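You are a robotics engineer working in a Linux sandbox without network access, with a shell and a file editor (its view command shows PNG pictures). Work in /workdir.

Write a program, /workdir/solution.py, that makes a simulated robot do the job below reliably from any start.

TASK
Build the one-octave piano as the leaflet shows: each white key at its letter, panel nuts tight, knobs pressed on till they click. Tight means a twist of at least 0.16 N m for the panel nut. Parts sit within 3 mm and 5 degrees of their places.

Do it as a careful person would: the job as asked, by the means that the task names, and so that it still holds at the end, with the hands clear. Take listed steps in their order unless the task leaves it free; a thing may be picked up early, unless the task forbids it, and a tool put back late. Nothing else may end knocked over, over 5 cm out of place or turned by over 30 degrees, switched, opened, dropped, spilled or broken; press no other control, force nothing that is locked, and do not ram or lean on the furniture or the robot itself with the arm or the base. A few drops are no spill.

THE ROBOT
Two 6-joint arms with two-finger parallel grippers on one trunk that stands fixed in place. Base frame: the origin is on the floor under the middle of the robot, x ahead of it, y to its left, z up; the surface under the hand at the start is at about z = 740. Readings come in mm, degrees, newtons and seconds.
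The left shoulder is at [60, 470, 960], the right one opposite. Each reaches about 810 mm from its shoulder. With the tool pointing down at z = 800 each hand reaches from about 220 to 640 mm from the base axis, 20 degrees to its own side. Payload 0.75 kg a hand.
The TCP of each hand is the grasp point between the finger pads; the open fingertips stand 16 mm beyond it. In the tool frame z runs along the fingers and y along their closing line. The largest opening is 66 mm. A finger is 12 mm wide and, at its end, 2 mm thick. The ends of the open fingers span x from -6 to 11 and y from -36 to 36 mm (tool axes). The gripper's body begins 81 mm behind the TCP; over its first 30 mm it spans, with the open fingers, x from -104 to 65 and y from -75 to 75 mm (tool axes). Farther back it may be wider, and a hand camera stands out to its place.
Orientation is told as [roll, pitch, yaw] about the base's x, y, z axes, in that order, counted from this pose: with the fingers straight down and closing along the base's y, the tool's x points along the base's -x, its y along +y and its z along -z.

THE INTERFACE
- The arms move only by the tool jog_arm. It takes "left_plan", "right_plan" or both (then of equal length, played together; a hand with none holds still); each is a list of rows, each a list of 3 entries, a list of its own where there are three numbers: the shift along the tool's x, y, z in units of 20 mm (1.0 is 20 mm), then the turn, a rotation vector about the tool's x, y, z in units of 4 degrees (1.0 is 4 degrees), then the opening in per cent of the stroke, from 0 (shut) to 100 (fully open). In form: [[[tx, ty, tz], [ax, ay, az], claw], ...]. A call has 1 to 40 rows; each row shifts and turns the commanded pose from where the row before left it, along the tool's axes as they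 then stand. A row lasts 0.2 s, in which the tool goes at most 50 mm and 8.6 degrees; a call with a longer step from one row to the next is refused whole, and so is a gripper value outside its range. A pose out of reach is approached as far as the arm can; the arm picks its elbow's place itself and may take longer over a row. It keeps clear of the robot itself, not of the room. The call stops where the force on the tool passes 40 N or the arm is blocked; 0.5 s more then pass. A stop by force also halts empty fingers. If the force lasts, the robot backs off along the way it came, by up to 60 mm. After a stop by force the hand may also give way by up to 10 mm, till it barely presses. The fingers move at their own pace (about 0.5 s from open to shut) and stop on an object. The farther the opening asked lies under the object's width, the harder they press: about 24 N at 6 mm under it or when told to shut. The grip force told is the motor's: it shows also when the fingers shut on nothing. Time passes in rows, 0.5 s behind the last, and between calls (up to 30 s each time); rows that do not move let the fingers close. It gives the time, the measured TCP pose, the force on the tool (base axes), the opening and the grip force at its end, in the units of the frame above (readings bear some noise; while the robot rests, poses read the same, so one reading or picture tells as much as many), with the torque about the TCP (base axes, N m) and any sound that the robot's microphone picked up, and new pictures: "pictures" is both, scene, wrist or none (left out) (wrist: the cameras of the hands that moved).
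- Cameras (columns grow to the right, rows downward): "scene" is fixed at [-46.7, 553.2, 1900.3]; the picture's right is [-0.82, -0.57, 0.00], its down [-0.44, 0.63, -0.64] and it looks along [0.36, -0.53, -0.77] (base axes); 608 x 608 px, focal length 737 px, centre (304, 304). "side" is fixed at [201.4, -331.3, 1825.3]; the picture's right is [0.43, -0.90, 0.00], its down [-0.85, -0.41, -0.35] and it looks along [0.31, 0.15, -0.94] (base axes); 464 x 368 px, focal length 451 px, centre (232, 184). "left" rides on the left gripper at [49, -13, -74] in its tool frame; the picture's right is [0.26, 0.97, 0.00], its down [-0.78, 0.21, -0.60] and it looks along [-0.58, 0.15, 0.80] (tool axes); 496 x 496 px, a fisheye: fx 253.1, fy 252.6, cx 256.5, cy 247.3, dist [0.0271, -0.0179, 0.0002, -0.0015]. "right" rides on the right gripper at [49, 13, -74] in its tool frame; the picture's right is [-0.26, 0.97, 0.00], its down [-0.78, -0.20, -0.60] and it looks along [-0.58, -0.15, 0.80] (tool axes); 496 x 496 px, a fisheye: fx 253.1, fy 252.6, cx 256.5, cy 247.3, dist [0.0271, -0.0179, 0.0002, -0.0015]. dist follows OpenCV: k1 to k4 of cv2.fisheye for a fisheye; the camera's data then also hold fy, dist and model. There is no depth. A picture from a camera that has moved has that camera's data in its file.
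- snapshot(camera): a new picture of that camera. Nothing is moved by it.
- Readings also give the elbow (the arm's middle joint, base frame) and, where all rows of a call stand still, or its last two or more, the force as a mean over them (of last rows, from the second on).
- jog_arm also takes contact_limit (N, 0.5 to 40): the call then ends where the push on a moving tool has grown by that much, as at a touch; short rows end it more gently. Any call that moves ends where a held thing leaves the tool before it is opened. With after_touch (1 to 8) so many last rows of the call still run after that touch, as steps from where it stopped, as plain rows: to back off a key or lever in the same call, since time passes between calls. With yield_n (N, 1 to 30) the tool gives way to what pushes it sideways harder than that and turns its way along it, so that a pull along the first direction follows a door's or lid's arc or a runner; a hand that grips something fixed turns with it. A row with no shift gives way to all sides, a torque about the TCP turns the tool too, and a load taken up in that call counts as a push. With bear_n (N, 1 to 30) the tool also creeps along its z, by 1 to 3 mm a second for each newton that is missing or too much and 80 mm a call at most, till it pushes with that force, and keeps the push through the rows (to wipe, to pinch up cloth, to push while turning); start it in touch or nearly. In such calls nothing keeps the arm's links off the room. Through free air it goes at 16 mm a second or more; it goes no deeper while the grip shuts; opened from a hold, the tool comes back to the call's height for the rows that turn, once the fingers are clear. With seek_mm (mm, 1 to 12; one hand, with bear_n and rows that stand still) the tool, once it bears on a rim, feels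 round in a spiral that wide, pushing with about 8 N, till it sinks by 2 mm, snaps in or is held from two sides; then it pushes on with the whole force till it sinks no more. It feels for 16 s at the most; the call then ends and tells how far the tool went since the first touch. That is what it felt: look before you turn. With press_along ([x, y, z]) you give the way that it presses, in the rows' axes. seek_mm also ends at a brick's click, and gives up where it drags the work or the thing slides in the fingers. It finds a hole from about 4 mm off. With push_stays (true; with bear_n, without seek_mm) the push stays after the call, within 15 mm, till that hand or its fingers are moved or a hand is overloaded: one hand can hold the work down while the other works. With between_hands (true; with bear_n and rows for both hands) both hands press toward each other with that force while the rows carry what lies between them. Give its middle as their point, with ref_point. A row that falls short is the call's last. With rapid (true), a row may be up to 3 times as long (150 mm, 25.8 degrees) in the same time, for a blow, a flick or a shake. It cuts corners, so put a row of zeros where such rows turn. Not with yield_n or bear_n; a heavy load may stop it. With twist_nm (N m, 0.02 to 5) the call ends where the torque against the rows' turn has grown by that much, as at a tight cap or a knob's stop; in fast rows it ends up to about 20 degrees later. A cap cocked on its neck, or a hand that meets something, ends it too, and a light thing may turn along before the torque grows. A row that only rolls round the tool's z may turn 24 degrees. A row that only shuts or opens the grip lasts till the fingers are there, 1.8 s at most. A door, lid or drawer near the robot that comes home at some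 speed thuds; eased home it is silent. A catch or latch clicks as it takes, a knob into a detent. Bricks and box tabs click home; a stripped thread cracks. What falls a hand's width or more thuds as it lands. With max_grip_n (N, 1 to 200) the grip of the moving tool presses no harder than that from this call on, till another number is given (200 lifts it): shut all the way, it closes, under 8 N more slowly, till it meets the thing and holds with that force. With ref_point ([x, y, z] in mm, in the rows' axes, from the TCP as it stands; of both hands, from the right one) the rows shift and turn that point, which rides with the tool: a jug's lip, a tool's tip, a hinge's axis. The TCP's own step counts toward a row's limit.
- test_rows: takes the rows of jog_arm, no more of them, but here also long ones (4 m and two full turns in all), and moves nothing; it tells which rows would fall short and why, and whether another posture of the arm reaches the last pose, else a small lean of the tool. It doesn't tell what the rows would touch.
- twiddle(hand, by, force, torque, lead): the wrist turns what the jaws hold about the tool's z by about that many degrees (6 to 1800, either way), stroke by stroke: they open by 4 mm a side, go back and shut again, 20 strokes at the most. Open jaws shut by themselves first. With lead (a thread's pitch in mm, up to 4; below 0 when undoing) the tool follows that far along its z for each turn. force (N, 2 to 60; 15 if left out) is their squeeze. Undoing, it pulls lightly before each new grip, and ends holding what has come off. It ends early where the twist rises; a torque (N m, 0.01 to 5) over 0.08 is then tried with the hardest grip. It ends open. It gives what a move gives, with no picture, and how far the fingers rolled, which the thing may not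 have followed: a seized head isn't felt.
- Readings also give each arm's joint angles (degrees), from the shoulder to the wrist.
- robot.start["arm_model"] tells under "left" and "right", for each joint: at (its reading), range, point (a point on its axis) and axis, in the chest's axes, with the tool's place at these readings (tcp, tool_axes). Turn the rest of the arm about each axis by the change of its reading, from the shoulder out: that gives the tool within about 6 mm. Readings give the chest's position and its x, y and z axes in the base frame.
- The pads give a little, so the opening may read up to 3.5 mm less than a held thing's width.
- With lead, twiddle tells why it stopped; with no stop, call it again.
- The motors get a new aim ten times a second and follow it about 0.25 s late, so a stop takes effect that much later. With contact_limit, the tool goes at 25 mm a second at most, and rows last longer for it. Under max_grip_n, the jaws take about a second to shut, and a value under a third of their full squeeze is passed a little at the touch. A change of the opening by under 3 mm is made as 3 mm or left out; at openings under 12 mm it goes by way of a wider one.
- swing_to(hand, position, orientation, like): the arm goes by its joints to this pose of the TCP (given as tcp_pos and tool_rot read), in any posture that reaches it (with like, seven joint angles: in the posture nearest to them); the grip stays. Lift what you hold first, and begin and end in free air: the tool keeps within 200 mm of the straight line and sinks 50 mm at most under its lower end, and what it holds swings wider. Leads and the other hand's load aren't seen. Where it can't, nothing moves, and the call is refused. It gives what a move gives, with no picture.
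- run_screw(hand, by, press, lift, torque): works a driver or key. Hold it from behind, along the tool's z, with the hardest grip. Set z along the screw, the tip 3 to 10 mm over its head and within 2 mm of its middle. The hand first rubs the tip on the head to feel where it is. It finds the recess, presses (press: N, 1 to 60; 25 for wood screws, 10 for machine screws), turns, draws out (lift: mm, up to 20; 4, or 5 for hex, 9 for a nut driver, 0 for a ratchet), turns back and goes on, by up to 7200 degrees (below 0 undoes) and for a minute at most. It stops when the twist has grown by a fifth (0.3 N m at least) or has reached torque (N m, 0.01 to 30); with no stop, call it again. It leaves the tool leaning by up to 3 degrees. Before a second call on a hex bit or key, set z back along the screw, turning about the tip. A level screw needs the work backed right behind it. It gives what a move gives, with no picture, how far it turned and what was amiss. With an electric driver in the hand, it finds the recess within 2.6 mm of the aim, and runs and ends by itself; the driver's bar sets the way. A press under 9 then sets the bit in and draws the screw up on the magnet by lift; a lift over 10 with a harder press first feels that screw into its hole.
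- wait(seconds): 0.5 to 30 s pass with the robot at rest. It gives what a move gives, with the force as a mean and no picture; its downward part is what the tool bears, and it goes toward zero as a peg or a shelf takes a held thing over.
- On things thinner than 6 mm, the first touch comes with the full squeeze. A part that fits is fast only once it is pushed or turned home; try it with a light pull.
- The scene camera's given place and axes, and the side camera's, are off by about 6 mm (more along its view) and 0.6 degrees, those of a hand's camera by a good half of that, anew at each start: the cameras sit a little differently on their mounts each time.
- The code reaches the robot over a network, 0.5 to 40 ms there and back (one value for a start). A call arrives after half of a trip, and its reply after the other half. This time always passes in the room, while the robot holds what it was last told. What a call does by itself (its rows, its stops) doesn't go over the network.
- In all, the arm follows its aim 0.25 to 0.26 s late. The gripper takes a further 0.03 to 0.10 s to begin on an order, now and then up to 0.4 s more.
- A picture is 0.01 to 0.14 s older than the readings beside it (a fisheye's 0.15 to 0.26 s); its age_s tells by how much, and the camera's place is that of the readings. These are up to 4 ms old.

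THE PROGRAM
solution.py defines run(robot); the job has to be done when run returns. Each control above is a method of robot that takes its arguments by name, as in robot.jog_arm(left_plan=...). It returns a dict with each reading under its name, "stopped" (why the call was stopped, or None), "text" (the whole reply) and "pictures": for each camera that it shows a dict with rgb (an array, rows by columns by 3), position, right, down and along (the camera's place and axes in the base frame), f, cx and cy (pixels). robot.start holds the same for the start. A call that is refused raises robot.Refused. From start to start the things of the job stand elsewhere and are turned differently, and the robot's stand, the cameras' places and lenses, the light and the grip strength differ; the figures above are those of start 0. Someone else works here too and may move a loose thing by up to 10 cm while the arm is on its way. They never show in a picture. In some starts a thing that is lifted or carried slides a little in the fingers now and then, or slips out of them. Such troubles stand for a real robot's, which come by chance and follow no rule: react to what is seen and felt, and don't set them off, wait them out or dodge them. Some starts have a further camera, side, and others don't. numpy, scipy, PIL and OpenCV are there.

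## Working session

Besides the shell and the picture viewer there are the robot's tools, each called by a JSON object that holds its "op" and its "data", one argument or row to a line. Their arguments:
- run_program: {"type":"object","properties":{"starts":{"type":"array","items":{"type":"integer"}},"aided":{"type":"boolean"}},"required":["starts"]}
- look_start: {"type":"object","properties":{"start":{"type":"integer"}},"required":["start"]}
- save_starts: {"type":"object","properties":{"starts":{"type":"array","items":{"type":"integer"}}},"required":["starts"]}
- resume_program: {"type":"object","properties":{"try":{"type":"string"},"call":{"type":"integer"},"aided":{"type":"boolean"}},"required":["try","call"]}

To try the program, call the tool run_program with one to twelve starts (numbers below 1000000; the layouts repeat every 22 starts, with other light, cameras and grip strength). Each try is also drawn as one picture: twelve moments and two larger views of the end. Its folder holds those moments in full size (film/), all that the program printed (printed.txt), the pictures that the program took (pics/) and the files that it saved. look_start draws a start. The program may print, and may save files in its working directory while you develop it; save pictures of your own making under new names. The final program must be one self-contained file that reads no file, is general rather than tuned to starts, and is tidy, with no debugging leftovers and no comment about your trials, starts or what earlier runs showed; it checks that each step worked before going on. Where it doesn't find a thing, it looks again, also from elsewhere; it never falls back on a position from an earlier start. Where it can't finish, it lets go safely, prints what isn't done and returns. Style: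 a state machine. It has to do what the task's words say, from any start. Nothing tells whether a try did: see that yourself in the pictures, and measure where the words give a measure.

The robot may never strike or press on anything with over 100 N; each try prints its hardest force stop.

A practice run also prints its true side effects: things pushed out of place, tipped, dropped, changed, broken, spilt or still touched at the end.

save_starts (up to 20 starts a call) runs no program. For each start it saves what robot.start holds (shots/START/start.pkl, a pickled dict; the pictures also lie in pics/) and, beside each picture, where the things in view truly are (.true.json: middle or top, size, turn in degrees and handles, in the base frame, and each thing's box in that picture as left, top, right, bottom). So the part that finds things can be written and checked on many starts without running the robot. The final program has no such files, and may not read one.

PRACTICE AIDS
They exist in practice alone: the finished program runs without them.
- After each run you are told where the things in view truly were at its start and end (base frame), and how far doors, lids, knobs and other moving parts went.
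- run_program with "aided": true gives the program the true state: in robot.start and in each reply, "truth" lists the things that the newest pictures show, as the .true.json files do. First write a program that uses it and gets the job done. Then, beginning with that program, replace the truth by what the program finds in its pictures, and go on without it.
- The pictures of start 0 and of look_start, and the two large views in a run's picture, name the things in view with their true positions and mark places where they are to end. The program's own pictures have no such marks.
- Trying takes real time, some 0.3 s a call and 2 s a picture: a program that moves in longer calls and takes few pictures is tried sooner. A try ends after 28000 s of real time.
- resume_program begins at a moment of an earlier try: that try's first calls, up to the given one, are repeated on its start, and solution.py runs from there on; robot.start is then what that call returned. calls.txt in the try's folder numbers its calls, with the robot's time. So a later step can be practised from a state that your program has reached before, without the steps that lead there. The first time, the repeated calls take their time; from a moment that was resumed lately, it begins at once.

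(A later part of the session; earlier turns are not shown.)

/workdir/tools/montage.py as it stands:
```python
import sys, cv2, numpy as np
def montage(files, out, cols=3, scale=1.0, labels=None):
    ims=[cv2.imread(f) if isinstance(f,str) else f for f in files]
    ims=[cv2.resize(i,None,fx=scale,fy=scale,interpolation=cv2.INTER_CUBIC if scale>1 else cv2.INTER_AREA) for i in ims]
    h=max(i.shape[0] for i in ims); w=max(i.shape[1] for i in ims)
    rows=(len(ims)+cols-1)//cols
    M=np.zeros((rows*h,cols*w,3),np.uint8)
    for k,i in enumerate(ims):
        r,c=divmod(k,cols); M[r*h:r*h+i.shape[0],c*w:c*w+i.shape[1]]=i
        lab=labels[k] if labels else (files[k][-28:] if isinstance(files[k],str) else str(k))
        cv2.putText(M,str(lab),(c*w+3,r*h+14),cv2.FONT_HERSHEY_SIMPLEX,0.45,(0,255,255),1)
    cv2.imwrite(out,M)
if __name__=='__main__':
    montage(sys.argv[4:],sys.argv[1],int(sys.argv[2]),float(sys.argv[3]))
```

```bash
cd /workdir; cat lib/15_kit.py lib/30_arm_model.py src/vis.py
```

```text
# ---------------------------------------------------------------- the kit
# Every part has its origin in the middle of its underside, x toward the high notes and y toward the rear.

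def arc(x, y, a, b, start, stop, n):
    return [(x + a * math.cos(t), y + b * math.sin(t)) for t in np.radians(np.linspace(start, stop, n + 1))]


def segments(paths, x=0.0, y=0.0, scale=1.0):
    return [(x + scale * a[0], y + scale * a[1], x + scale * b[0], y + scale * b[1])
            for path in paths for a, b in zip(path, path[1:])]


GLYPHS = dict(C=[arc(0.2, 0, 5.1, 5.7, 35, 325, 10)],
              D=[[(-4.6, 5.7), (-4.6, -5.7), *arc(-0.5, 0, 5.6, 5.7, -90, 90, 6), (-4.6, 5.7)]],
              E=[[(5.2, 5.7), (-4.4, 5.7), (-4.4, -5.7), (5.2, -5.7)], [(-4.4, 0), (3.9, 0)]],
              F=[[(5, 5.7), (-3.4, 5.7), (-3.4, -5.7)], [(-3.4, -0.7), (4.8, -0.7)]],
              G=[[*arc(0.1, 0, 5.3, 5.7, 38, 315, 10), (5, -3.6), (5, -0.6), (0.8, -0.6)]],
              A=[[(-5.1, -5.8), (-0.7, 5.7), (0.7, 5.7), (5.1, -5.8)], [(-3.5, -2.3), (3.5, -2.3)]],
              B=[[(-4.7, 5.7), (-4.7, -5.7), *arc(1.7, -2.7, 3.3, 3, -90, 90, 4), (-4.7, 0.3)],
                 [*arc(1.4, 3, 3, 2.7, -90, 90, 4), (-4.7, 5.7)]])
LETTERS = 'CDEFGABC'
LETTER_X = 23.6 * (np.arange(8) - 3.5)
PIN_X = np.r_[-94.4 + 14.16 * (np.arange(5) + 0.5), -23.6 + 94.4 / 7 * (np.arange(7) + 0.5), 77.88]
WHITE_PINS, BLACK_PINS = (0, 2, 4, 5, 7, 9, 11, 12), (1, 3, 6, 8, 10)
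SHAFT_X = dict(red=-50.1, yellow=0.0, green=50.1)
FLOOR_Z, RAIL_Z, DECK_Z, POST_Z = 12.0, 21.5, 47.0, 66.0
KEY_HEIGHT, PANEL_HEIGHT, NUT_HEIGHT, KNOB_HEIGHT = 12.5, 8.0, 8.0, 14.0
PIN_Y, SHAFT_Y, STUD_X, STUD_Y = 44.5, 67.9, 107.0, 52.0


def case_shape():
    boxes = [(-118, 118, -82, 82, 3, FLOOR_Z, 'navy'), (-97, 97, -82, -77.8, FLOOR_Z, 18.1, 'navy'),
             (-97, 97, 76, 82, FLOOR_Z, DECK_Z, 'navy'), (-97, 97, 37.8, 52.9, FLOOR_Z, RAIL_Z, 'felt')]
    posts = []
    for side, x in ((-1, (-118, -97)), (1, (97, 118))):
        boxes += [(*x, -82, 21.8, FLOOR_Z, 27.9, 'wood'), (*x, 21.8, 82, FLOOR_Z, DECK_Z, 'wood')]
        posts += [(side * STUD_X, STUD_Y, 2.5, DECK_Z, POST_Z, 'steel'), (side * 70, -44.3, 2.4, FLOOR_Z, 18.2, 'white')]
    for x in SHAFT_X.values():
        boxes.append((x - 6.4, x + 6.4, SHAFT_Y - 6.4, SHAFT_Y + 6.4, FLOOR_Z, 41, 'pot'))
        posts.append((x, SHAFT_Y, 2.95, 41, POST_Z, 'shaft'))
    letters = [(segments(GLYPHS[c], x, -62.2, 0.975), 2.8, FLOOR_Z, 'white') for c, x in zip(LETTERS, LETTER_X)]
    return Shape(boxes, posts, letters)


def white_shape(i):
    x, h = PIN_X[WHITE_PINS[i]] - LETTER_X[i], KEY_HEIGHT
    half = 6.5 if i < 3 else 6.3
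    body = [(-11.3, 11.3, -64, -24.9, 0, h, 'ivory'), (x - half, x + half, -24.9, 64, 0, h, 'ivory')]
    if i == 7:
        body = [(-11.3, 11.3, -64, 64, 0, h, 'ivory')]
    return Shape(body + [(x - 5.3, x + 5.3, 38.8, 51.8, h, 24.6, 'lead'), (x - 2.5, x + 2.5, 54.3, 59.3, h, h + 0.02, 'socket')],
                 [], [(segments(GLYPHS[LETTERS[i]], 0, -51, 0.93), 1.7, h, 'ink')])


def black_shape():
    return Shape([(-5.85, 5.85, -44, 44, 0, KEY_HEIGHT, 'black'), (-4.75, 4.75, -43.4, 7, KEY_HEIGHT, 23, 'black'),
                  (-5.3, 5.3, 18.4, 31.4, KEY_HEIGHT, 24.6, 'lead')])


def board_shape():
    return Shape([(-94, 94, -19.5, 19.5, 0, 1.5, 'pcb'), (-92.5, 92.5, 2.7, 15.1, 1.5, 9.5, 'rubber')],
                 [(x, -11.4, 2.85, 1.5, 1.52, 'table') for x in (-70, 70)])


def panel_shape():
    h = PANEL_HEIGHT
    holes = [(x, -1, 3.5, h, h + 0.02, 'hole') for x in (-STUD_X, STUD_X)]
    holes += [(x, 15, 3.75, h, h + 0.02, 'hole') for x in SHAFT_X.values()]
    rings = [(segments([arc(x, 15, 11.25, 11.25, 0, 360, 20)]), 2.5, h, paint) for paint, x in SHAFT_X.items()]
    return Shape([(-118, 118, -29, 29, 0, h, 'navy')], holes, rings)


def nut_shape():
    return Shape([], [(0, 0, 10, 0, NUT_HEIGHT, 'brass'), (0, 0, 3, NUT_HEIGHT, NUT_HEIGHT + 0.02, 'socket')], pitch=2)


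def knob_shape(paint):
    return Shape([], [(0, 0, 8, 0, KNOB_HEIGHT, paint)], pitch=2)


# ---------------------------------------------------------------- the arm's geometry

SHOULDER = dict(left=np.array([60.0, 470.0, 960.0]), right=np.array([60.0, -470.0, 960.0]))
UPPER_ARM, FOREARM, HAND = (59.55, 0.0, 300.0), 300.0, 199.8
UPPER_LENGTH, UPPER_ANGLE = math.hypot(*UPPER_ARM), math.degrees(math.atan2(UPPER_ARM[0], UPPER_ARM[2]))
JOINT_LOW, JOINT_HIGH = np.array([-100, -60, 26, -100, 12, -166]), np.array([100, 67, 165, 100, 120, 166])


def forward(side, q):
    """The tool's pose at the six joint angles."""
    elbow = shift(*SHOULDER[side]) @ turn(2, q[0]) @ turn(1, q[1]) @ shift(*UPPER_ARM)
    return elbow @ turn(1, q[2]) @ shift(z=FOREARM) @ turn(2, q[3]) @ turn(1, q[4]) @ turn(2, q[5]) @ shift(z=HAND)


def inverse(side, T):
    """The joint angles that bring the tool to T, or as near as the stretched arm comes."""
    x, y, z = T[:3, 3] - HAND * T[:3, 2] - SHOULDER[side]
    span = min(math.hypot(x, y, z), UPPER_LENGTH + FOREARM - 1e-6)
    bend = math.degrees(math.acos((span ** 2 - UPPER_LENGTH ** 2 - FOREARM ** 2) / (2 * UPPER_LENGTH * FOREARM)))
    rise = math.acos((span ** 2 + UPPER_LENGTH ** 2 - FOREARM ** 2) / (2 * span * UPPER_LENGTH))
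    waist = math.degrees(math.atan2(y, x))
    shoulder = math.degrees(math.atan2(math.hypot(x, y), z) - rise) - UPPER_ANGLE
    M = (turn(2, waist) @ turn(1, shoulder + bend + UPPER_ANGLE)).T @ T
    wrist = math.atan2(M[1, 2], M[0, 2]), math.acos(max(-1, min(1, M[2, 2]))), math.atan2(M[2, 1], -M[2, 0])
    return np.array([waist, shoulder, bend + UPPER_ANGLE, *map(math.degrees, wrist)])


def joint_room(side, T):
    """How far the tightest joint stays inside its working range; below 0 the pose is out of reach."""
    q = inverse(side, T)
    return min((q - JOINT_LOW).min(), (JOINT_HIGH - q).min())


PAINT = dict(table=(120, 124, 124), ivory=(205, 202, 188), ink=(45, 45, 48), black=(24, 24, 25), lead=(85, 90, 102),
             wood=(150, 102, 58), navy=(52, 62, 88), felt=(110, 38, 38), pot=(30, 85, 55), steel=(45, 52, 68), glint=(150, 155, 165),
             shaft=(95, 95, 105), white=(195, 195, 190), pcb=(45, 120, 68), rubber=(140, 140, 140), hole=(22, 24, 28), socket=(60, 58, 48),
             brass=(150, 118, 35), red=(170, 45, 42), yellow=(190, 155, 35), green=(40, 135, 72), finger=(24, 24, 24))
SIDE_SHADE = 0.58


def frame(R=None, p=(0, 0, 0)):
    T = np.eye(4)
    if R is not None:
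        T[:3, :3] = R
    T[:3, 3] = p
    return T


def inv(T):
    return frame(T[:3, :3].T, -T[:3, :3].T @ T[:3, 3])


def apply(T, X):
    return np.asarray(X) @ T[:3, :3].T + T[:3, 3]


def twist(v):
    """Pose from a shift (mm) and a rotation vector (degrees)."""
    return frame(rv(v[3:]), v[:3])


def untwist(T):
    return np.r_[T[:3, 3], to_rv(T[:3, :3])]


class Shape:
    """A solid of boxes and upright posts, with painted strokes on its top faces."""

    def __init__(self, boxes=(), posts=(), strokes=(), pitch=2.5):
        self.boxes = np.array([b[:6] for b in boxes], np.float32).reshape(-1, 3, 2)
        self.posts = np.array([p[:5] for p in posts], np.float32).reshape(-1, 5)
        self.strokes = [(np.array(s[0], np.float32), s[1], s[2]) for s in strokes]
        self.paint = np.array([PAINT[s[-1]] for s in (*boxes, *posts, *strokes)], float)
        corners = [self.boxes[:, :, 0], self.boxes[:, :, 1]]
        for sign, z in ((-1, 3), (1, 4)):
            corners.append(np.c_[self.posts[:, :2] + sign * self.posts[:, 2:3], self.posts[:, z]])
        self.lo, self.hi = np.vstack(corners).min(0), np.vstack(corners).max(0)
        self.edges = self.sample_edges(pitch)

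    def sample_edges(self, pitch):
        """Rows of point, tangent, the normals of the two faces, post radius (outlines only), solid number."""
        out, axes = [], np.eye(3)

        def add(P, t, n1, n2, radius, solid):
            out.append(np.hstack([P] + [np.broadcast_to(v, (len(P), len(np.atleast_1d(v).T))) for v in (t, n1, n2, radius, solid)]))

        def spread(length):
            n = max(1, int(round(length / pitch)))
            return ((np.arange(n) + 0.5) / n)[:, None]

        for i, box in enumerate(self.boxes):
            flat = box[2, 1] - box[2, 0] < 0.2
            for a, b, c in ((0, 1, 2), (1, 0, 2), (2, 0, 1)):
                for sb, sc in ((0, 0), (0, 1), (1, 0), (1, 1)):
                    if not (flat and (a == 2 or sc == 0)):
                        start = axes[a] * box[a, 0] + axes[b] * box[b, sb] + axes[c] * box[c, sc]
                        span = box[a, 1] - box[a, 0]
                        add(start + spread(span) * span * axes[a], axes[a], axes[b] * (2 * sb - 1), axes[c] * (2 * sc - 1), 0, i)
        for i, (x, y, r, z0, z1) in enumerate(self.posts, len(self.boxes)):
            a = 2 * np.pi * spread(max(8 * pitch, 4 * np.pi * r))
            out_dir, round_dir = np.c_[np.cos(a), np.sin(a), 0 * a], np.c_[-np.sin(a), np.cos(a), 0 * a]
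            add([x, y, z1] + r * out_dir, round_dir, out_dir, axes[2], 0, i)
            if z1 - z0 > 0.2:
                add([x, y, z0] + r * out_dir, round_dir, out_dir, out_dir, 0, i)
                for side in (-r, r):
                    add([x, y, z0] + spread(2 * (z1 - z0)) * (z1 - z0) * axes[2], axes[2], 0 * axes[2], 0 * axes[2], side, i)
        for i, (lines, width, z) in enumerate(self.strokes, len(self.boxes) + len(self.posts)):
            for x0, y0, x1, y1 in lines:
                d = np.array([x1 - x0, y1 - y0, 0])
                add([x0, y0, z] + spread(1.5 * np.linalg.norm(d)) * d, d / np.linalg.norm(d), axes[2], axes[2], 0, i)
        return np.vstack(out)

    def outline(self, eye):
        """Edge points and tangents that may show from this eye point, and their row numbers."""
        E = self.edges
        P, view = E[:, :3].copy(), eye - E[:, :3]
        rim = E[:, 12] != 0
        level = np.maximum(np.hypot(view[rim, 0], view[rim, 1]), 1e-6)[:, None]
        lean = np.clip(np.abs(E[rim, 12:13]) / level, 0, 1)
        toward = view[rim, :2] / level
        P[rim, :2] += E[rim, 12:13] * np.sqrt(1 - lean ** 2) * toward[:, ::-1] * (-1, 1) + np.abs(E[rim, 12:13]) * lean * toward
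        keep = np.flatnonzero(rim | ((view * E[:, 6:9]).sum(1) > 0) | ((view * E[:, 9:12]).sum(1) > 0))
        return P[keep], E[keep, 3:6], keep

    def cast(self, eye, rays):
        """Distance to the first hit of each ray and the face that it hits (6 numbers a solid, top last)."""
        n, eye = len(rays), eye.astype(np.float32)
        far, face = np.full(n, np.inf, np.float32), np.zeros(n, int)
        D = np.where(np.abs(rays) < 1e-7, 1e-7, rays).astype(np.float32).T.copy()
        step = 1 / D

        def slab(lo, hi, step):
            a, b = (lo - eye)[:, None] * step, (hi - eye)[:, None] * step
            near = np.minimum(a, b)
            enter = near.max(0)
            return near, enter, (enter < np.maximum(a, b).min(0)) & (enter > 0)

        a, b = (self.lo - eye)[:, None] * step, (self.hi - eye)[:, None] * step
        sel = np.flatnonzero(np.maximum(np.minimum(a, b).max(0), 0) < np.maximum(a, b).min(0))
        if not len(sel):
            return far, face
        D, step = D[:, sel], step[:, sel]
        t, f = far[sel], face[sel]
        for i, box in enumerate(self.boxes):
            near, enter, hit = slab(box[:, 0], box[:, 1], step)
            k = np.flatnonzero(hit & (enter < t))
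            axis = near[:, k].argmax(0)
            t[k], f[k] = enter[k], 6 * i + 2 * axis + (D[axis, k] < 0)
        level = D[0] ** 2 + D[1] ** 2
        for i, (x, y, r, z0, z1) in enumerate(self.posts, len(self.boxes)):
            ex, ey = x - eye[0], y - eye[1]
            room = r * r * level - (ex * D[1] - ey * D[0]) ** 2
            k = np.flatnonzero(room > 0)
            mid, half = (ex * D[0, k] + ey * D[1, k]) / level[k], np.sqrt(room[k]) / level[k]
            a, b = (z0 - eye[2]) * step[2, k], (z1 - eye[2]) * step[2, k]
            cap = np.minimum(a, b)
            enter = np.maximum(mid - half, cap)
            hit = (enter < np.minimum(mid + half, np.maximum(a, b))) & (enter > 0) & (enter < t[k])
            t[k[hit]], f[k[hit]] = enter[hit], 6 * i + 5 * (cap >= mid - half)[hit]
        if self.strokes:
            X = eye[:, None] + D * np.minimum(t, 1e4)
            for i, (lines, width, z) in enumerate(self.strokes, len(self.boxes) + len(self.posts)):
                lo, hi = lines.reshape(-1, 2).min(0) - width, lines.reshape(-1, 2).max(0) + width
                k = np.flatnonzero((np.abs(X[2] - z) < 0.05) & (X[0] > lo[0]) & (X[0] < hi[0]) & (X[1] > lo[1]) & (X[1] < hi[1]))
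                f[k[stroke_distance(X[:2, k].T, lines) < width / 2]] = 6 * i + 5
        far[sel], face[sel] = t, f
        return far, face


def stroke_distance(X, lines):
    d, rel = lines[:, 2:] - lines[:, :2], X[:, None] - lines[:, :2]
    u = np.clip((rel * d).sum(2) / (d * d).sum(1), 0, 1)
    return np.linalg.norm(rel - u[..., None] * d, axis=2).min(1, initial=1e9)


class View:
    """One picture with its lens."""

    def __init__(self, data):
        self.rgb = np.asarray(data['rgb'], np.float32)
        self.focal = np.array([data['f'], data.get('fy', data['f'])])
        self.centre = np.array([data['cx'], data['cy']])
        self.dist = data.get('dist')
        self.size = np.array(self.rgb.shape[1::-1])
        u, _, vt = np.linalg.svd(np.array([data['right'], data['down'], data['along']]).T)
        self.told = frame(u @ vt, data['position'])
        self.free = np.zeros(self.rgb.shape[:2], np.uint8)
        self.free[2:-2, 2:-2] = 1
        if self.dist is not None:
            y, x = np.indices(self.free.shape)
            self.free[np.hypot(x - self.centre[0], y - self.centre[1]) > LENS_RADIUS] = 0
            self.angles = np.linspace(0, 1.5, 600)
        self.blurred = {}

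    def bend(self, t):
        k, s = self.dist, t * t
        return t * (1 + s * (k[0] + s * (k[1] + s * (k[2] + s * k[3]))))

    def project(self, X):
        if self.dist is None:
            return X[..., :2] / np.maximum(X[..., 2:], 1e-3) * self.focal + self.centre
        r = np.hypot(X[..., :1], X[..., 1:2]) + 1e-9
        return X[..., :2] * (self.bend(np.minimum(np.arctan2(r, X[..., 2:]), 1.5)) / r) * self.focal + self.centre

    def rays(self, uv):
        m = (uv - self.centre) / self.focal
        r = np.hypot(m[..., :1], m[..., 1:]) + 1e-9
        t = np.arctan(r) if self.dist is None else np.interp(r, self.bend(self.angles), self.angles)
        return np.concatenate([m / r * np.sin(t), np.cos(t)], -1)

    def sees(self, uv):
        x, y = (np.clip(uv[..., i] + 0.5, 0, self.size[i] - 1).astype(int) for i in (0, 1))
        return self.free[y, x] > 0

    def colours(self, uv, blur=0.0):
        if blur not in self.blurred:
            self.blurred[blur] = cv2.GaussianBlur(self.rgb, (0, 0), blur) if blur else self.rgb
        return cv2.remap(self.blurred[blur], uv.astype(np.float32), None, cv2.INTER_CUBIC, borderMode=cv2.BORDER_REPLICATE)


LENS_RADIUS = 282


def render(scene, rays):
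    """Cast rays (camera axes) into a list of (shape, pose in the camera); give distance, thing and face."""
    far, thing, face = np.full(len(rays), np.inf), np.full(len(rays), -1), np.zeros(len(rays), int)
    for i, (shape, T) in enumerate(scene):
        middle, radius = apply(T, (shape.lo + shape.hi) / 2), np.linalg.norm(shape.hi - shape.lo) / 2
        k = np.flatnonzero(rays @ middle > math.sqrt(middle @ middle - radius ** 2) if middle @ middle > radius ** 2 else far > 0)
        if len(k):
            t, f = shape.cast(inv(T)[:3, 3], rays[k] @ T[:3, :3])
            nearer = t < far[k]
            k = k[nearer]
            far[k], thing[k], face[k] = t[nearer], i, f[nearer]
    return far, thing, face


def palette(scene):
    """Expected colour of every face of the scene (the table's comes first) and each thing's first row."""
    shade = np.array([SIDE_SHADE] * 4 + [0.3, 1.0])[None, :, None]
    parts = [np.array([PAINT['table']], float)] + [(shape.paint[:, None] * shade).reshape(-1, 3) for shape, _ in scene]
    return np.vstack(parts), np.r_[np.cumsum([len(p) for p in parts])[:-1], 0]


class Probes:
    """Short lines across the edges that a scene should show, each matched along itself with the picture."""
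    HALF = 8

    def __init__(self, view, scene, which, scale=1.0, reach=3.0, spacing=4.0, learn=False):
        rows = []
        for i in which:
            shape, T = scene[i]
            P, tangent, index = shape.outline(inv(T)[:3, 3])
            X = apply(T, P)
            uv = view.project(X)
            along = view.project(X + 0.1 * tangent @ T[:3, :3].T) - uv
            length = np.linalg.norm(along, axis=1)
            k = np.flatnonzero(view.sees(uv) & (X[:, 2] > 5) & (length > 3e-2 * view.focal[0] / np.linalg.norm(X, axis=1)))
            normal = along[k, ::-1] * (-1, 1) / length[k, None]
            heading = np.arctan2(normal[:, 1], normal[:, 0]) % np.pi // (np.pi / 4)
            rows.append(np.c_[uv[k], normal, P[k], np.linalg.norm(X[k], axis=1), np.full(len(k), i), index[k], heading])
        A = np.vstack(rows)
        sides = A[:, None, :2] + np.array([-0.3, 0.3])[:, None] * A[:, None, 2:4]
        far, thing, face = (v.reshape(-1, 2) for v in render(scene, view.rays(sides).reshape(-1, 3)))
        slack = 0.6 + 0.012 * A[:, 7]
        A = A[(far.min(1) > A[:, 7] - slack) & (far.min(1) < A[:, 7] + slack) & (thing == A[:, 8:9]).any(1)]
        A = A[np.unique(np.c_[A[:, :2] // spacing, A[:, 8], A[:, 10]], axis=0, return_index=True)[1]]
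        step, wide = scale / 2, int(round(2 * reach / scale))
        line = A[:, None, :2] + np.arange(-self.HALF, self.HALF + 1)[:, None] * step * A[:, None, 2:4]
        keep = view.sees(line[:, 2:-2:3]).all(1)
        A, line = A[keep], line[keep]
        self.uv, self.normal, self.points, self.thing, self.index = A[:, :2], A[:, 2:4], A[:, 4:7], A[:, 8].astype(int), A[:, 9].astype(int)
        self.shifts = np.arange(-wide, wide + 1) * step
        self.score, self.strength = np.zeros((len(A), len(self.shifts))), np.zeros(len(A))
        if not len(A):
            return
        between = (line[:, 1:] + line[:, :-1]) / 2
        _, thing, face = render(scene, view.rays(between).reshape(-1, 3))
        colours, first = palette(scene)
        ids = (first[thing] + face).reshape(len(A), -1)
        offsets = (np.arange(-self.HALF - wide, self.HALF + wide) + 0.5) * step
        long_line = self.uv[:, None] + offsets[:, None] * self.normal[:, None]
        aside = self.normal[:, None, ::-1] * (-1, 1) * scale
        seen = sum(view.colours(long_line + k * aside, 0.0 if scale <= 1 else scale * 0.6) for k in (-1, 0, 1)) / 3
        here = seen[:, wide:seen.shape[1] - wide]
        colours = colours * (here.mean((0, 1)) / colours[ids].mean((0, 1)) if learn else np.ones(3))
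        if learn:
            pure = np.zeros(ids.shape, bool)
            pure[:, 3:-3] = (ids[:, 3:-3] == ids[:, :-6]) & (ids[:, 3:-3] == ids[:, 6:])
            count = np.bincount(ids[pure], minlength=len(colours))[:, None]
            total = np.stack([np.bincount(ids[pure], here[pure][:, c], len(colours)) for c in range(3)], 1)
            colours = (total + 4 * colours) / (count + 4)
        model = gaussian_filter1d(colours[ids], 1.7, axis=1, mode='nearest')
        window = np.exp(-0.5 * (np.arange(1 - self.HALF, self.HALF) / 3.6) ** 2)[:, None]
        expected = np.diff(model, axis=1) / (model.mean((1, 2)) + 8)[:, None, None]
        level = uniform_filter1d(seen.mean(2), 2 * self.HALF, axis=1)[:, self.HALF:self.HALF + 2 * wide + 1] + 8
        slopes = sliding_window_view(np.diff(gaussian_filter1d(seen, 0.8, axis=1), axis=1), 2 * self.HALF - 1, axis=1)
        power = (expected ** 2 * window).sum((1, 2))
        match = np.einsum('nsck,nkc->ns', slopes, expected * window) / level
        found = np.einsum('nsck,nsck,k->ns', slopes, slopes, window[:, 0]) / level ** 2
        self.score = match / np.sqrt((power[:, None] + 1e-3) * (found + 0.25 * power[:, None] + 1e-3)) * 1.12
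        self.score *= view.sees(long_line[:, self.HALF:self.HALF + 2 * wide + 1])
        self.match = match
        self.strength = power / (power + 0.012)

    def nearest(self, at, spread):
        """The best match of each probe near the given shifts: its shift and its quality."""
        n, s = np.arange(len(at)), self.score
        peak = np.zeros(s.shape, bool)
        peak[:, 1:-1] = (s[:, 1:-1] >= s[:, :-2]) & (s[:, 1:-1] > s[:, 2:])
        quality = np.clip((s - 0.35) / 0.45, 0, 1.2) * peak
        k = np.clip((quality * np.exp(-0.5 * ((self.shifts - at[:, None]) / spread) ** 2)).argmax(1), 1, len(self.shifts) - 2)
        a, b, c = s[n, k - 1], s[n, k], s[n, k + 1]
        fine = np.clip(0.5 * (c - a) / np.maximum(2 * b - a - c, 1e-6), -0.5, 0.5)
        return self.shifts[k] + fine * (self.shifts[1] - self.shifts[0]), np.minimum(quality[n, k], 1)
```

```bash
cd /workdir; cat tools/dv.py tools/ba2.py src/e4.py
```

```text
import json, sys, glob
exec(open('/workdir/src/base.py').read()); exec(open('/workdir/src/kin.py').read())
np.set_printoptions(suppress=True,linewidth=200,precision=2)
sys.path.insert(0,'/workdir/tools')
from montage import montage
def loadpic(f):
    d=json.load(open(f[:-4]+'.json'))
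    d={k:(np.array(v) if isinstance(v,list) else v) for k,v in d.items()}
    d['rgb']=cv2.imread(f)[:,:,::-1].copy(); d['file']=f
    return d
def H(R,p):
    T=np.eye(4); T[:3,:3]=R; T[:3,3]=p; return T
def campose(d):
    M=np.array([d['right'],d['down'],d['along']]).T
    u,_,vt=np.linalg.svd(M); return H(u@vt,d['position'])
def proj(d,X):
    if 'dist' not in d: return X[...,:2]/X[...,2:]*d['f']+[d['cx'],d['cy']]
    r=np.hypot(X[...,0],X[...,1])+1e-9; t=np.arctan2(r,X[...,2]); k=d['dist']; t2=t*t
    s=t*(1+t2*(k[0]+t2*(k[1]+t2*(k[2]+t2*k[3]))))/r
    return np.stack([d['f']*s*X[...,0]+d['cx'],d['fy']*s*X[...,1]+d['cy']],-1)
def truth(start):
    T={}
    for f in glob.glob(f'/workdir/shots/{start%22}/pics/*.true.json'):
        for t in json.load(open(f))['things']: T[(t['name'],tuple(t['centre']))]=t
    return list(T.values())
def tpose(t): return H(rz(t['yaw']),[t['centre'][0],t['centre'][1],740])
exec(open('/workdir/src/vis.py').read())
def draw(view, scene, S=2, probes=None, at=None, box=None, gamma=0.7):
    im=cv2.resize((255*(view.rgb[:,:,::-1]/255)**gamma).astype(np.uint8),None,fx=S,fy=S,interpolation=cv2.INTER_CUBIC)
    pr=probes or Probes(view,scene,range(len(scene)),spacing=2.5)
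    sh,q=pr.nearest(np.zeros(len(pr.uv)),2.0) if len(pr.uv) else ([],[])
    for uv,s,w,st,n in zip(pr.uv,sh,q,pr.strength,pr.normal):
        if st<0.08: continue
        c=(0,255,0) if (w>0.3 and abs(s)<0.5) else (0,255,255) if (w>.3 and abs(s)<1.2) else (0,0,255) if w>0.3 else (255,0,255)
        p=((uv+.5)*S-.5)
        cv2.circle(im,(int(round(p[0]*8)),int(round(p[1]*8))),5 if S<3 else 8,c,-1,cv2.LINE_AA,3)
    if box is not None: im=im[box[1]*S:box[3]*S,box[0]*S:box[2]*S]
    return im
def rect(view,T,x0,x1,y0,y1,z,res=4):
    xs=np.arange(x0,x1,1/res); ys=np.arange(y1,y0,-1/res)
    X=np.stack(np.broadcast_arrays(xs[None,:],ys[:,None],z),-1)
    uv=view.project(apply(T,X)); return view.colours(uv), view.sees(uv), X
def fit1(view,scene,i,stages=((4,24),(2,10),(1,4),(1,2.5)),sig=(20,20,20,5,5,5)):
    """free fit of one thing (development)"""
    shape,T0=scene[i]; T=T0.copy(); scene=list(scene)
    for k,(scale,reach) in enumerate(stages):
        scene[i]=(shape,T)
        pr=Probes(view,scene,[i],scale,reach,spacing=max(4,2*scale),learn=k==len(stages)-1)
        if len(pr.uv)<10: return T,0,pr
        for spread in np.geomspace(reach*.7,scale*.9,6):
            f=lambda T:((view.project(apply(T,pr.points))-pr.uv)*pr.normal).sum(1)
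            at=f(T); sh,q=pr.nearest(at,spread); r=sh-at
            w=q*pr.strength/(1+(r/(spread*.6))**2)**2/scale**2
            J=np.stack([(f(T@twist(e*.01))-at)/.01 for e in np.eye(6)],1)
            L=np.diag(1/np.array(sig)**2)
            T=T@twist(np.linalg.solve(J.T@(J*w[:,None])+L,J.T@(w*r)-L@untwist(inv(T0)@T)))
    return T,(q*pr.strength*(np.abs(r)<1)).sum()/pr.strength.sum(),pr
MOUNT={'left':frame(rv([-31.171,-23.978,72.445]),[48.71,-12.79,-74.16]),'right':frame(rv([-25.697,-33.366,100.812]),[48.41,12.94,-73.95])}
FINGER_HULLS=[[(8.7,0,16),(8.7,1.8,16),(-1.3,0,16),(-1.3,1.8,16),(20.5,25.6,-41),(20.5,4,-41),(-26,5,-54),(-26,25,-54)],
  [(16.5+11*math.cos(a),y,-48-11*math.sin(a)) for a in np.arange(0,6.28,.5) for y in (5.5,27)],
  [(x,y,z) for x in (-24,20.5) for y in (5.5,25.6) for z in (-54,-74)]]
def hide(view,mount,gap,margin=3):
    m=np.zeros_like(view.free); Ti=inv(mount)
    for hull in FINGER_HULLS:
        P=np.array(hull,float)+(0,gap/2,0); u=np.linspace(0,.5,4)[:,None,None,None]
        P=(P*u+P[:,None]*(1-u)).reshape(-1,3)
        for side in (-1,1):
            cv2.fillConvexPoly(m,cv2.convexHull(np.round(view.project(apply(Ti,P*(1,side,1)))).astype(np.int32)),1)
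    r=view.rays(np.dstack(np.indices(m.shape)[::-1]).astype(float))
    m[r@mount[2,:3]<0.17]=1
    view.free[cv2.dilate(m,np.ones((2*margin+1,)*2,np.uint8))>0]=0
def load_run(d,hand='right',dm=np.zeros(6)):
    L=pickle.load(open(d+'/log.pkl','rb')); out=[]
    for tag,r,c in L:
        if hand+'_finger_gap' in r: last=r
        if hand in r['pictures'] and tag!='start':
            v=View(r['pictures'][hand]); v.r=last; v.cmd=c[hand]; v.mount=MOUNT[hand]@twist(dm); v.tool=H(*pose(last,hand)[::-1]); hide(v,v.mount,last[hand+'_finger_gap']); out.append(v)
    return out
def refine(obs, fn, p, free, rounds=((1.5,5),(1,3),(1,2.5),(1,2)), prior=3.0, planar=None, verbose=True):
    """obs: list of [view, T(object in camera), other scene]; refine params and poses"""
    p=dict(p); p0=dict(p); nf=len(free)
    for scale,reach in rounds:
        sh=fn(p); per=[]
        for k in free:
            for eps in (1e-3,-1e-3):
                s2=fn({**p,k:p[k]+eps})
                if len(s2.edges)==len(sh.edges): break
            per.append((s2,eps))
        sh=fn(p); D=[]
        for o in obs:
            v,T=o[:2]; pr=Probes(v,[(sh,T)]+list(o[2] if len(o)>2 else []),[0],scale,reach,3.0,learn=True); eye=inv(T)[:3,3]
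            def pts(s):
                P,_,idx=s.outline(eye); full=np.zeros((len(s.edges),3))+np.nan; full[idx]=P; return full[pr.index]
            f=lambda T,P:((v.project(apply(T,P))-pr.uv)*pr.normal).sum(1)
            at=f(T,pr.points)
            J=np.nan_to_num(np.stack([(f(T,pts(s2))-at)/eps for s2,eps in per]+[(f(T@twist(e*.01),pr.points)-at)/.01 for e in np.eye(6)],1))
            J[np.abs(J).max(1)>200]=0
            D.append((pr,at,J))
        x=np.zeros(nf+6*len(obs))
        for spread in np.geomspace(reach*.7,scale*.8,6):
            A=np.diag(np.r_[np.full(nf,1/prior**2),np.full(6*len(obs),1e-2)]); b=np.zeros(len(x)); b[:nf]=[(p0[k]-p[k])/prior**2 for k in free]; sc=[]
            for i,(pr,at,J) in enumerate(D):
                ix=np.r_[:nf,nf+6*i:nf+6*i+6]; cur=at+J@x[ix]; s,q=pr.nearest(cur,spread); r=s-cur
                w=q*pr.strength/(1+(r/(spread*.6))**2)**2
                A[np.ix_(ix,ix)]+=J.T@(J*w[:,None]); b[ix]+=J.T@(w*(s-at)); sc.append((q*pr.strength*(np.abs(r)<.5)).sum()/(pr.strength.sum()+1e-9))
            x=np.linalg.solve(A,b)
        for k,d in zip(free,x): p[k]=float(p[k]+d)
        for i,o in enumerate(obs): o[1]=o[1]@twist(x[nf+6*i:nf+6*i+6])
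    sd=np.sqrt(np.diag(np.linalg.inv(A)))
    if verbose: print(' '.join('%s=%.2f(%.2f)'%(k,p[k],s) for k,s in zip(free,sd))); print('scores',np.round(sc,2))
    return p
def mosaic(obs,x0,x1,y0,y1,z,res=4,power=4):
    acc=0;ws=0
    for o in obs:
        c,ok,X=rect(o[0],o[1],x0,x1,y0,y1,z,res); e=inv(o[1])[:3,3]; d=np.linalg.norm(X-e,axis=2); w=ok*((e[2]-z)/d**2*100)**power+1e-9
        acc=acc+c*w[...,None]; ws=ws+w
    return acc/ws[...,None]
def grid(im,x0,y1,res,step=10,gamma=.7):
    im=np.ascontiguousarray((255*np.clip(im[:,:,::-1]/255,0,1)**gamma).astype(np.uint8)); h,w=im.shape[:2]
    for x in np.arange(math.ceil(x0/step)*step,x0+w/res,step):
        u=int(round((x-x0)*res)); cv2.line(im,(u,0),(u,6),(0,255,255)); im[::4,min(u,w-1)]=(0,255,255); cv2.putText(im,'%d'%x,(u+1,16),0,.33,(0,255,255))
    for y in np.arange(math.floor(y1/step)*step,y1-h/res,-step):
        u=int(round((y1-y)*res)); im[min(u,h-1),::4]=(0,255,255); cv2.putText(im,'%d'%y,(0,u-2),0,.33,(0,255,255))
    return im
exec(open('/workdir/tools/dv.py').read())
from scipy.optimize import least_squares
from scipy.sparse import lil_matrix
M0={}
Ms=[]
S=[pickle.load(open(f'shots/{s}/start.pkl','rb')) for s in range(40)]
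for h in ('left','right'):
    A=np.array([inv(H(*pose(d,h)[::-1]))@View(d['pictures'][h]).told for d in S]); m=A.mean(0); u,_,vt=np.linalg.svd(m[:3,:3]); m[:3,:3]=u@vt; M0[h]=m
    print(h,np.round(m,4).tolist(), np.round(to_rv(m[:3,:3]),3).tolist())
obs=[]  # (mount idx, hand, view, gap)
for s,d in enumerate(S):
    for h in ('left','right'): obs.append([len(obs),h,View(d['pictures'][h]),66.0])
for s in (2,4,9):
    L=pickle.load(open(f'runs/005_start{s}/log.pkl','rb')); gap=66; vs=[]
    for tag,r,c in L:
        if 'right_finger_gap' in r: gap=r['right_finger_gap']; z=r['right_tcp_pos']
        elif 'right' in r['pictures'] and abs(z[1]+500)<10 and z[2]>870: obs.append([2*s+1,'right',View(r['pictures']['right']),gap]); print(s,gap,end='; ')
W=np.array([[13,20,-28],[4.8,1.0,16],[4.7,0,16],[-4.7,0,16],[-20,4,-30.]])
def samples(W,side,gap):
    out=[];T=[]
    for a,b,n in ((0,1,14),(2,3,5),(3,4,14)):
        u=np.linspace(.15,.85,n) if n==5 else np.linspace(.06,.94,n)
        out.append(W[a]+u[:,None]*(W[b]-W[a])); T.append(np.tile(W[b]-W[a],(n,1)))
    return (np.vstack(out)+[0,gap/2,0])*[1,side,1], np.vstack(T)*[1,side,1]
def geo(W,m,h,v,gap):
    Ti=inv(M0[h]@twist(m)); U=[];N=[]
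    for side in (-1,1):
        P,T=samples(W,side,gap); uv=v.project(apply(Ti,P)); t=v.project(apply(Ti,P+.01*T))-uv; t/=np.linalg.norm(t,axis=1)[:,None]
        U.append(uv); N.append(t[:,::-1]*[-1,1]*side)
    return np.vstack(U),np.vstack(N)
def measure(v,uv,n,R):
    o=np.arange(-R-3,R+3.1,.25); g=v.colours(uv[:,None]+o[:,None]*n[:,None],0.7).mean(2)
    return o,g,np.gradient(g,axis=1)*4
m=np.zeros((80,6))
def valid(h,gap):
    ok=np.ones((2,33),bool); near=1 if h=='right' else 0
    if gap<45: ok[near,:6]=False
    if gap<30: ok[near,14:]=False; ok[near,:9]=False
    if gap<8: ok[:,14:]=False
    return ok.ravel()
for i,h,v,gap in obs[:80]:
    best=[]
    G=np.sqrt(cv2.GaussianBlur(v.rgb.mean(2),(0,0),1.5)+1)
    for dx in np.arange(-12,12.1,1):
        for dy in np.arange(-12,12.1,1):
            uv,n=geo(W,[dx,dy,0,0,0,0],h,v,gap); f=lambda p:cv2.remap(G,p[None].astype(np.float32),None,cv2.INTER_LINEAR)[0]
            best.append((np.clip(f(uv+3*n)-f(uv-3*n),-1,2.5).sum(),dx,dy))
    m[i,:2]=max(best)[1:]
for it,R in enumerate((10,6,3,2,2)):
    data=[]
    for i,h,v,gap in obs:
        uv,n=geo(W,m[i],h,v,gap); o,g,d=measure(v,uv,n,R); d=d*(np.abs(o)<=R); k=d.argmax(1); a=np.arange(len(k))
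        w=np.clip(d[a,k]/8,0,1)*valid(h,gap)*(np.abs(o[k])<R-.2)
        data.append((uv+o[k][:,None]*n,n,w))
    def unpack(x):
        W2=W.copy(); W2[0,:2]=x[:2]; W2[1,1]=x[2]; W2[1,0]=W2[2,0]=x[3]; W2[1:4,2]=x[4]; W2[3,0]=x[5]; W2[4,:2]=x[6:8]; W2[2:4,1]=x[8]; return W2,x[9:].reshape(-1,6)
    def res(x):
        W2,mm=unpack(x); r=[]
        for (i,h,v,gap),(p,n,w) in zip(obs,data): r.append(((geo(W2,mm[i],h,v,gap)[0]-p)*n).sum(1)*w/.3)
        return np.concatenate(r+[(mm/[4,4,5,.35,.35,.35]).ravel()*.7,[x[8]*(20 if it<3 else 1)]])
    x=np.r_[W[0,:2],W[1,1],W[1,0],W[1,2],W[3,0],W[4,:2],W[2,1],m.ravel()]
    Sp=lil_matrix((len(obs)*66+481,len(x)),dtype=int); Sp[:,:9]=1
    for j,o in enumerate(obs): Sp[66*j:66*j+66,9+6*o[0]:15+6*o[0]]=1
    for j in range(480): Sp[len(obs)*66+j,9+j]=1
    sol=least_squares(res,x,jac_sparsity=Sp,loss='soft_l1',x_scale='jac',max_nfev=40); W,m=unpack(sol.x)
    rr=res(sol.x)[:len(obs)*66].reshape(len(obs),66)*.3
    print(it,W.tolist() and np.round(W,2).tolist(),'med',np.median(np.abs(rr[rr!=0])))
print('mean',m[0::2].mean(0),m[1::2].mean(0),'std',m.std(0)); print(m[[5,9,19]])
print(np.array([np.median(rr[:80][:,k][rr[:80][:,k]!=0]) for k in range(66)]))
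print('bad',[(i,int((np.abs(r)>1).sum()+(r==0).sum())) for i,r in enumerate(rr[:80]) if (np.abs(r)>1).sum()+(r==0).sum()>25])
pickle.dump((W,m,M0),open('tmp/finger.pkl','wb'))
import pickle
class Arm:
    def __init__(s, robot, side):
        s.robot, s.side = robot, side; s.read(robot.start); s.aim = forward(side, s.q); s.log = []
        s.sag = np.array([0, -.35, 0, 0, -.3, 0.]); s.band = np.array([.17, .85, .55, .3, .45, .3])
    def read(s, r):
        s.r = r; s.q = inverse(s.side, frame(Rotation.from_euler('xyz', r[s.side + '_tool_rot'], degrees=True).as_matrix(), r[s.side + '_tcp_pos']) @ DOWN)
    def send(s, qs, pictures):
        rows = []
        for q in qs:
            T = forward(s.side, q); d = untwist(inv(s.aim) @ T); rows.append([list(d[:3] / 20), list(d[3:] / 4), 100]); s.aim = T
        while rows:
            r = s.robot.jog_arm(**{s.side + '_plan': rows[:40]}, pictures=pictures if len(rows) <= 40 else 'none'); rows = rows[40:]
        s.read(r); return r
    def go(s, q1, tag, pictures='wrist', hold=2):
        q0 = s.q; d = untwist(inv(forward(s.side, q0)) @ forward(s.side, q1)); n = int(max(norm(d[:3]) / 25, np.abs(q1 - q0).sum() / 6)) + 1
        sign = np.sign(q1 - q0) * (np.abs(q1 - q0) > .02)
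        qs = [q0 + (q1 - q0) * k / n + s.sag + sign * s.band for k in range(0 if n > 1 else 1, n + 1)]
        push = qs[-1]; qs += [push] * hold + [q1 + s.sag] * 2
        r = s.send(qs, pictures)
        s.log.append((tag, q0, q1, push, s.q, dict(r)))
        err = (q1 - s.q); 
        if tag == 'fine':
            e = np.clip(err, -.3, .3) * np.abs(sign); s.sag += .35 * e; s.band += .25 * e * sign
        elif tag == 'trim':
            s.sag += .5 * err * np.abs(sign)
        return r
def lean(hand, p, ang, yaw=0.0):
    d = np.array(p[:2]) - SHOULDER[hand][:2]; d = d / norm(d)
    return shift(*p) @ twist([0, 0, 0, d[1] * ang, -d[0] * ang, 0]) @ turn(2, yaw) @ DOWN
def run(robot):
    A = Arm(robot, 'right'); L = Arm(robot, 'left'); rng = np.random.default_rng(0)
    c = [t for t in robot.start['truth'] if t['name'] == 'piano case'][0]; cx, cy, _ = c['centre']
    try:
        L.go(inverse('left', lean('left', [300, 350, 1000], 0)), 'park', 'none')
        def look(p, yaw, lo=0):
            for a in range(lo, 50, 2):
                T = lean('right', p, a, yaw)
                if inverse('right', T)[2] > 38: A.go(inverse('right', T), 'look'); return
        for p, yaw, lo in [([cx - 30, cy, 900], 0, 0), ([cx + 20, cy - 40, 860], 0, 0), ([cx + 50, cy - 80, 845], 0, 0), ([cx + 40, cy + 30, 850], 0, 0),
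                           ([cx - 60, cy - 50, 815], 0, 0), ([cx - 50, cy + 40, 820], 0, 0), ([cx - 110, cy, 820], 0, 15), ([cx - 150, cy - 100, 900], 0, 25), ([cx - 150, cy + 100, 900], 0, 20),
                           ([cx - 40, cy - 90, 830], 45, 0), ([cx, cy - 60, 850], 90, 0), ([cx + 30, cy - 140, 820], 90, 0), ([cx - 30, cy - 170, 820], 90, 20),
                           ([cx - 40, cy - 40, 850], 140, 0), ([cx - 20, cy - 40, 850], 175, 0), ([cx - 90, cy - 40, 820], 175, 0), ([cx - 130, cy - 40, 860], 175, 0), ([cx - 60, cy, 850], 90, 0), ([cx - 60, cy, 850], 0, 0), ([cx - 60, cy + 30, 850], -45, 0), ([cx - 60, cy, 830], -90, 0), ([cx - 40, cy - 20, 810], 0, 15)]:
            look(p, yaw, lo)
        home = lean('right', [cx - 40, cy - 20, 810], 16, 0)
        for k in range(3): A.go(inverse('right', home), 'trim')
        off = np.zeros(6)
        for k in range(36):
            size = (4, 1.5, .6)[k % 3]; off = .8 * off + rng.normal(size=6) * size * np.array([1, 1, 1, .2, .2, .2]) * .6
            A.go(inverse('right', home @ twist(off)), 'fine', hold=2 if k < 24 else 0)
        for k in range(3):
            robot.wait(seconds=2); A.go(A.q, 'still')
        for x in range(640, 680, 6):
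            T = lean('right', [x, -470, 900], 0); d = untwist(inv(A.aim) @ T)
            print(x, inverse('right', T)[2], robot.test_rows(right_plan=[[list(d[:3] / 20), list(d[3:] / 4), 100]])['text'][:100])
    finally:
        pickle.dump(A.log, open('log.pkl', 'wb'))
```

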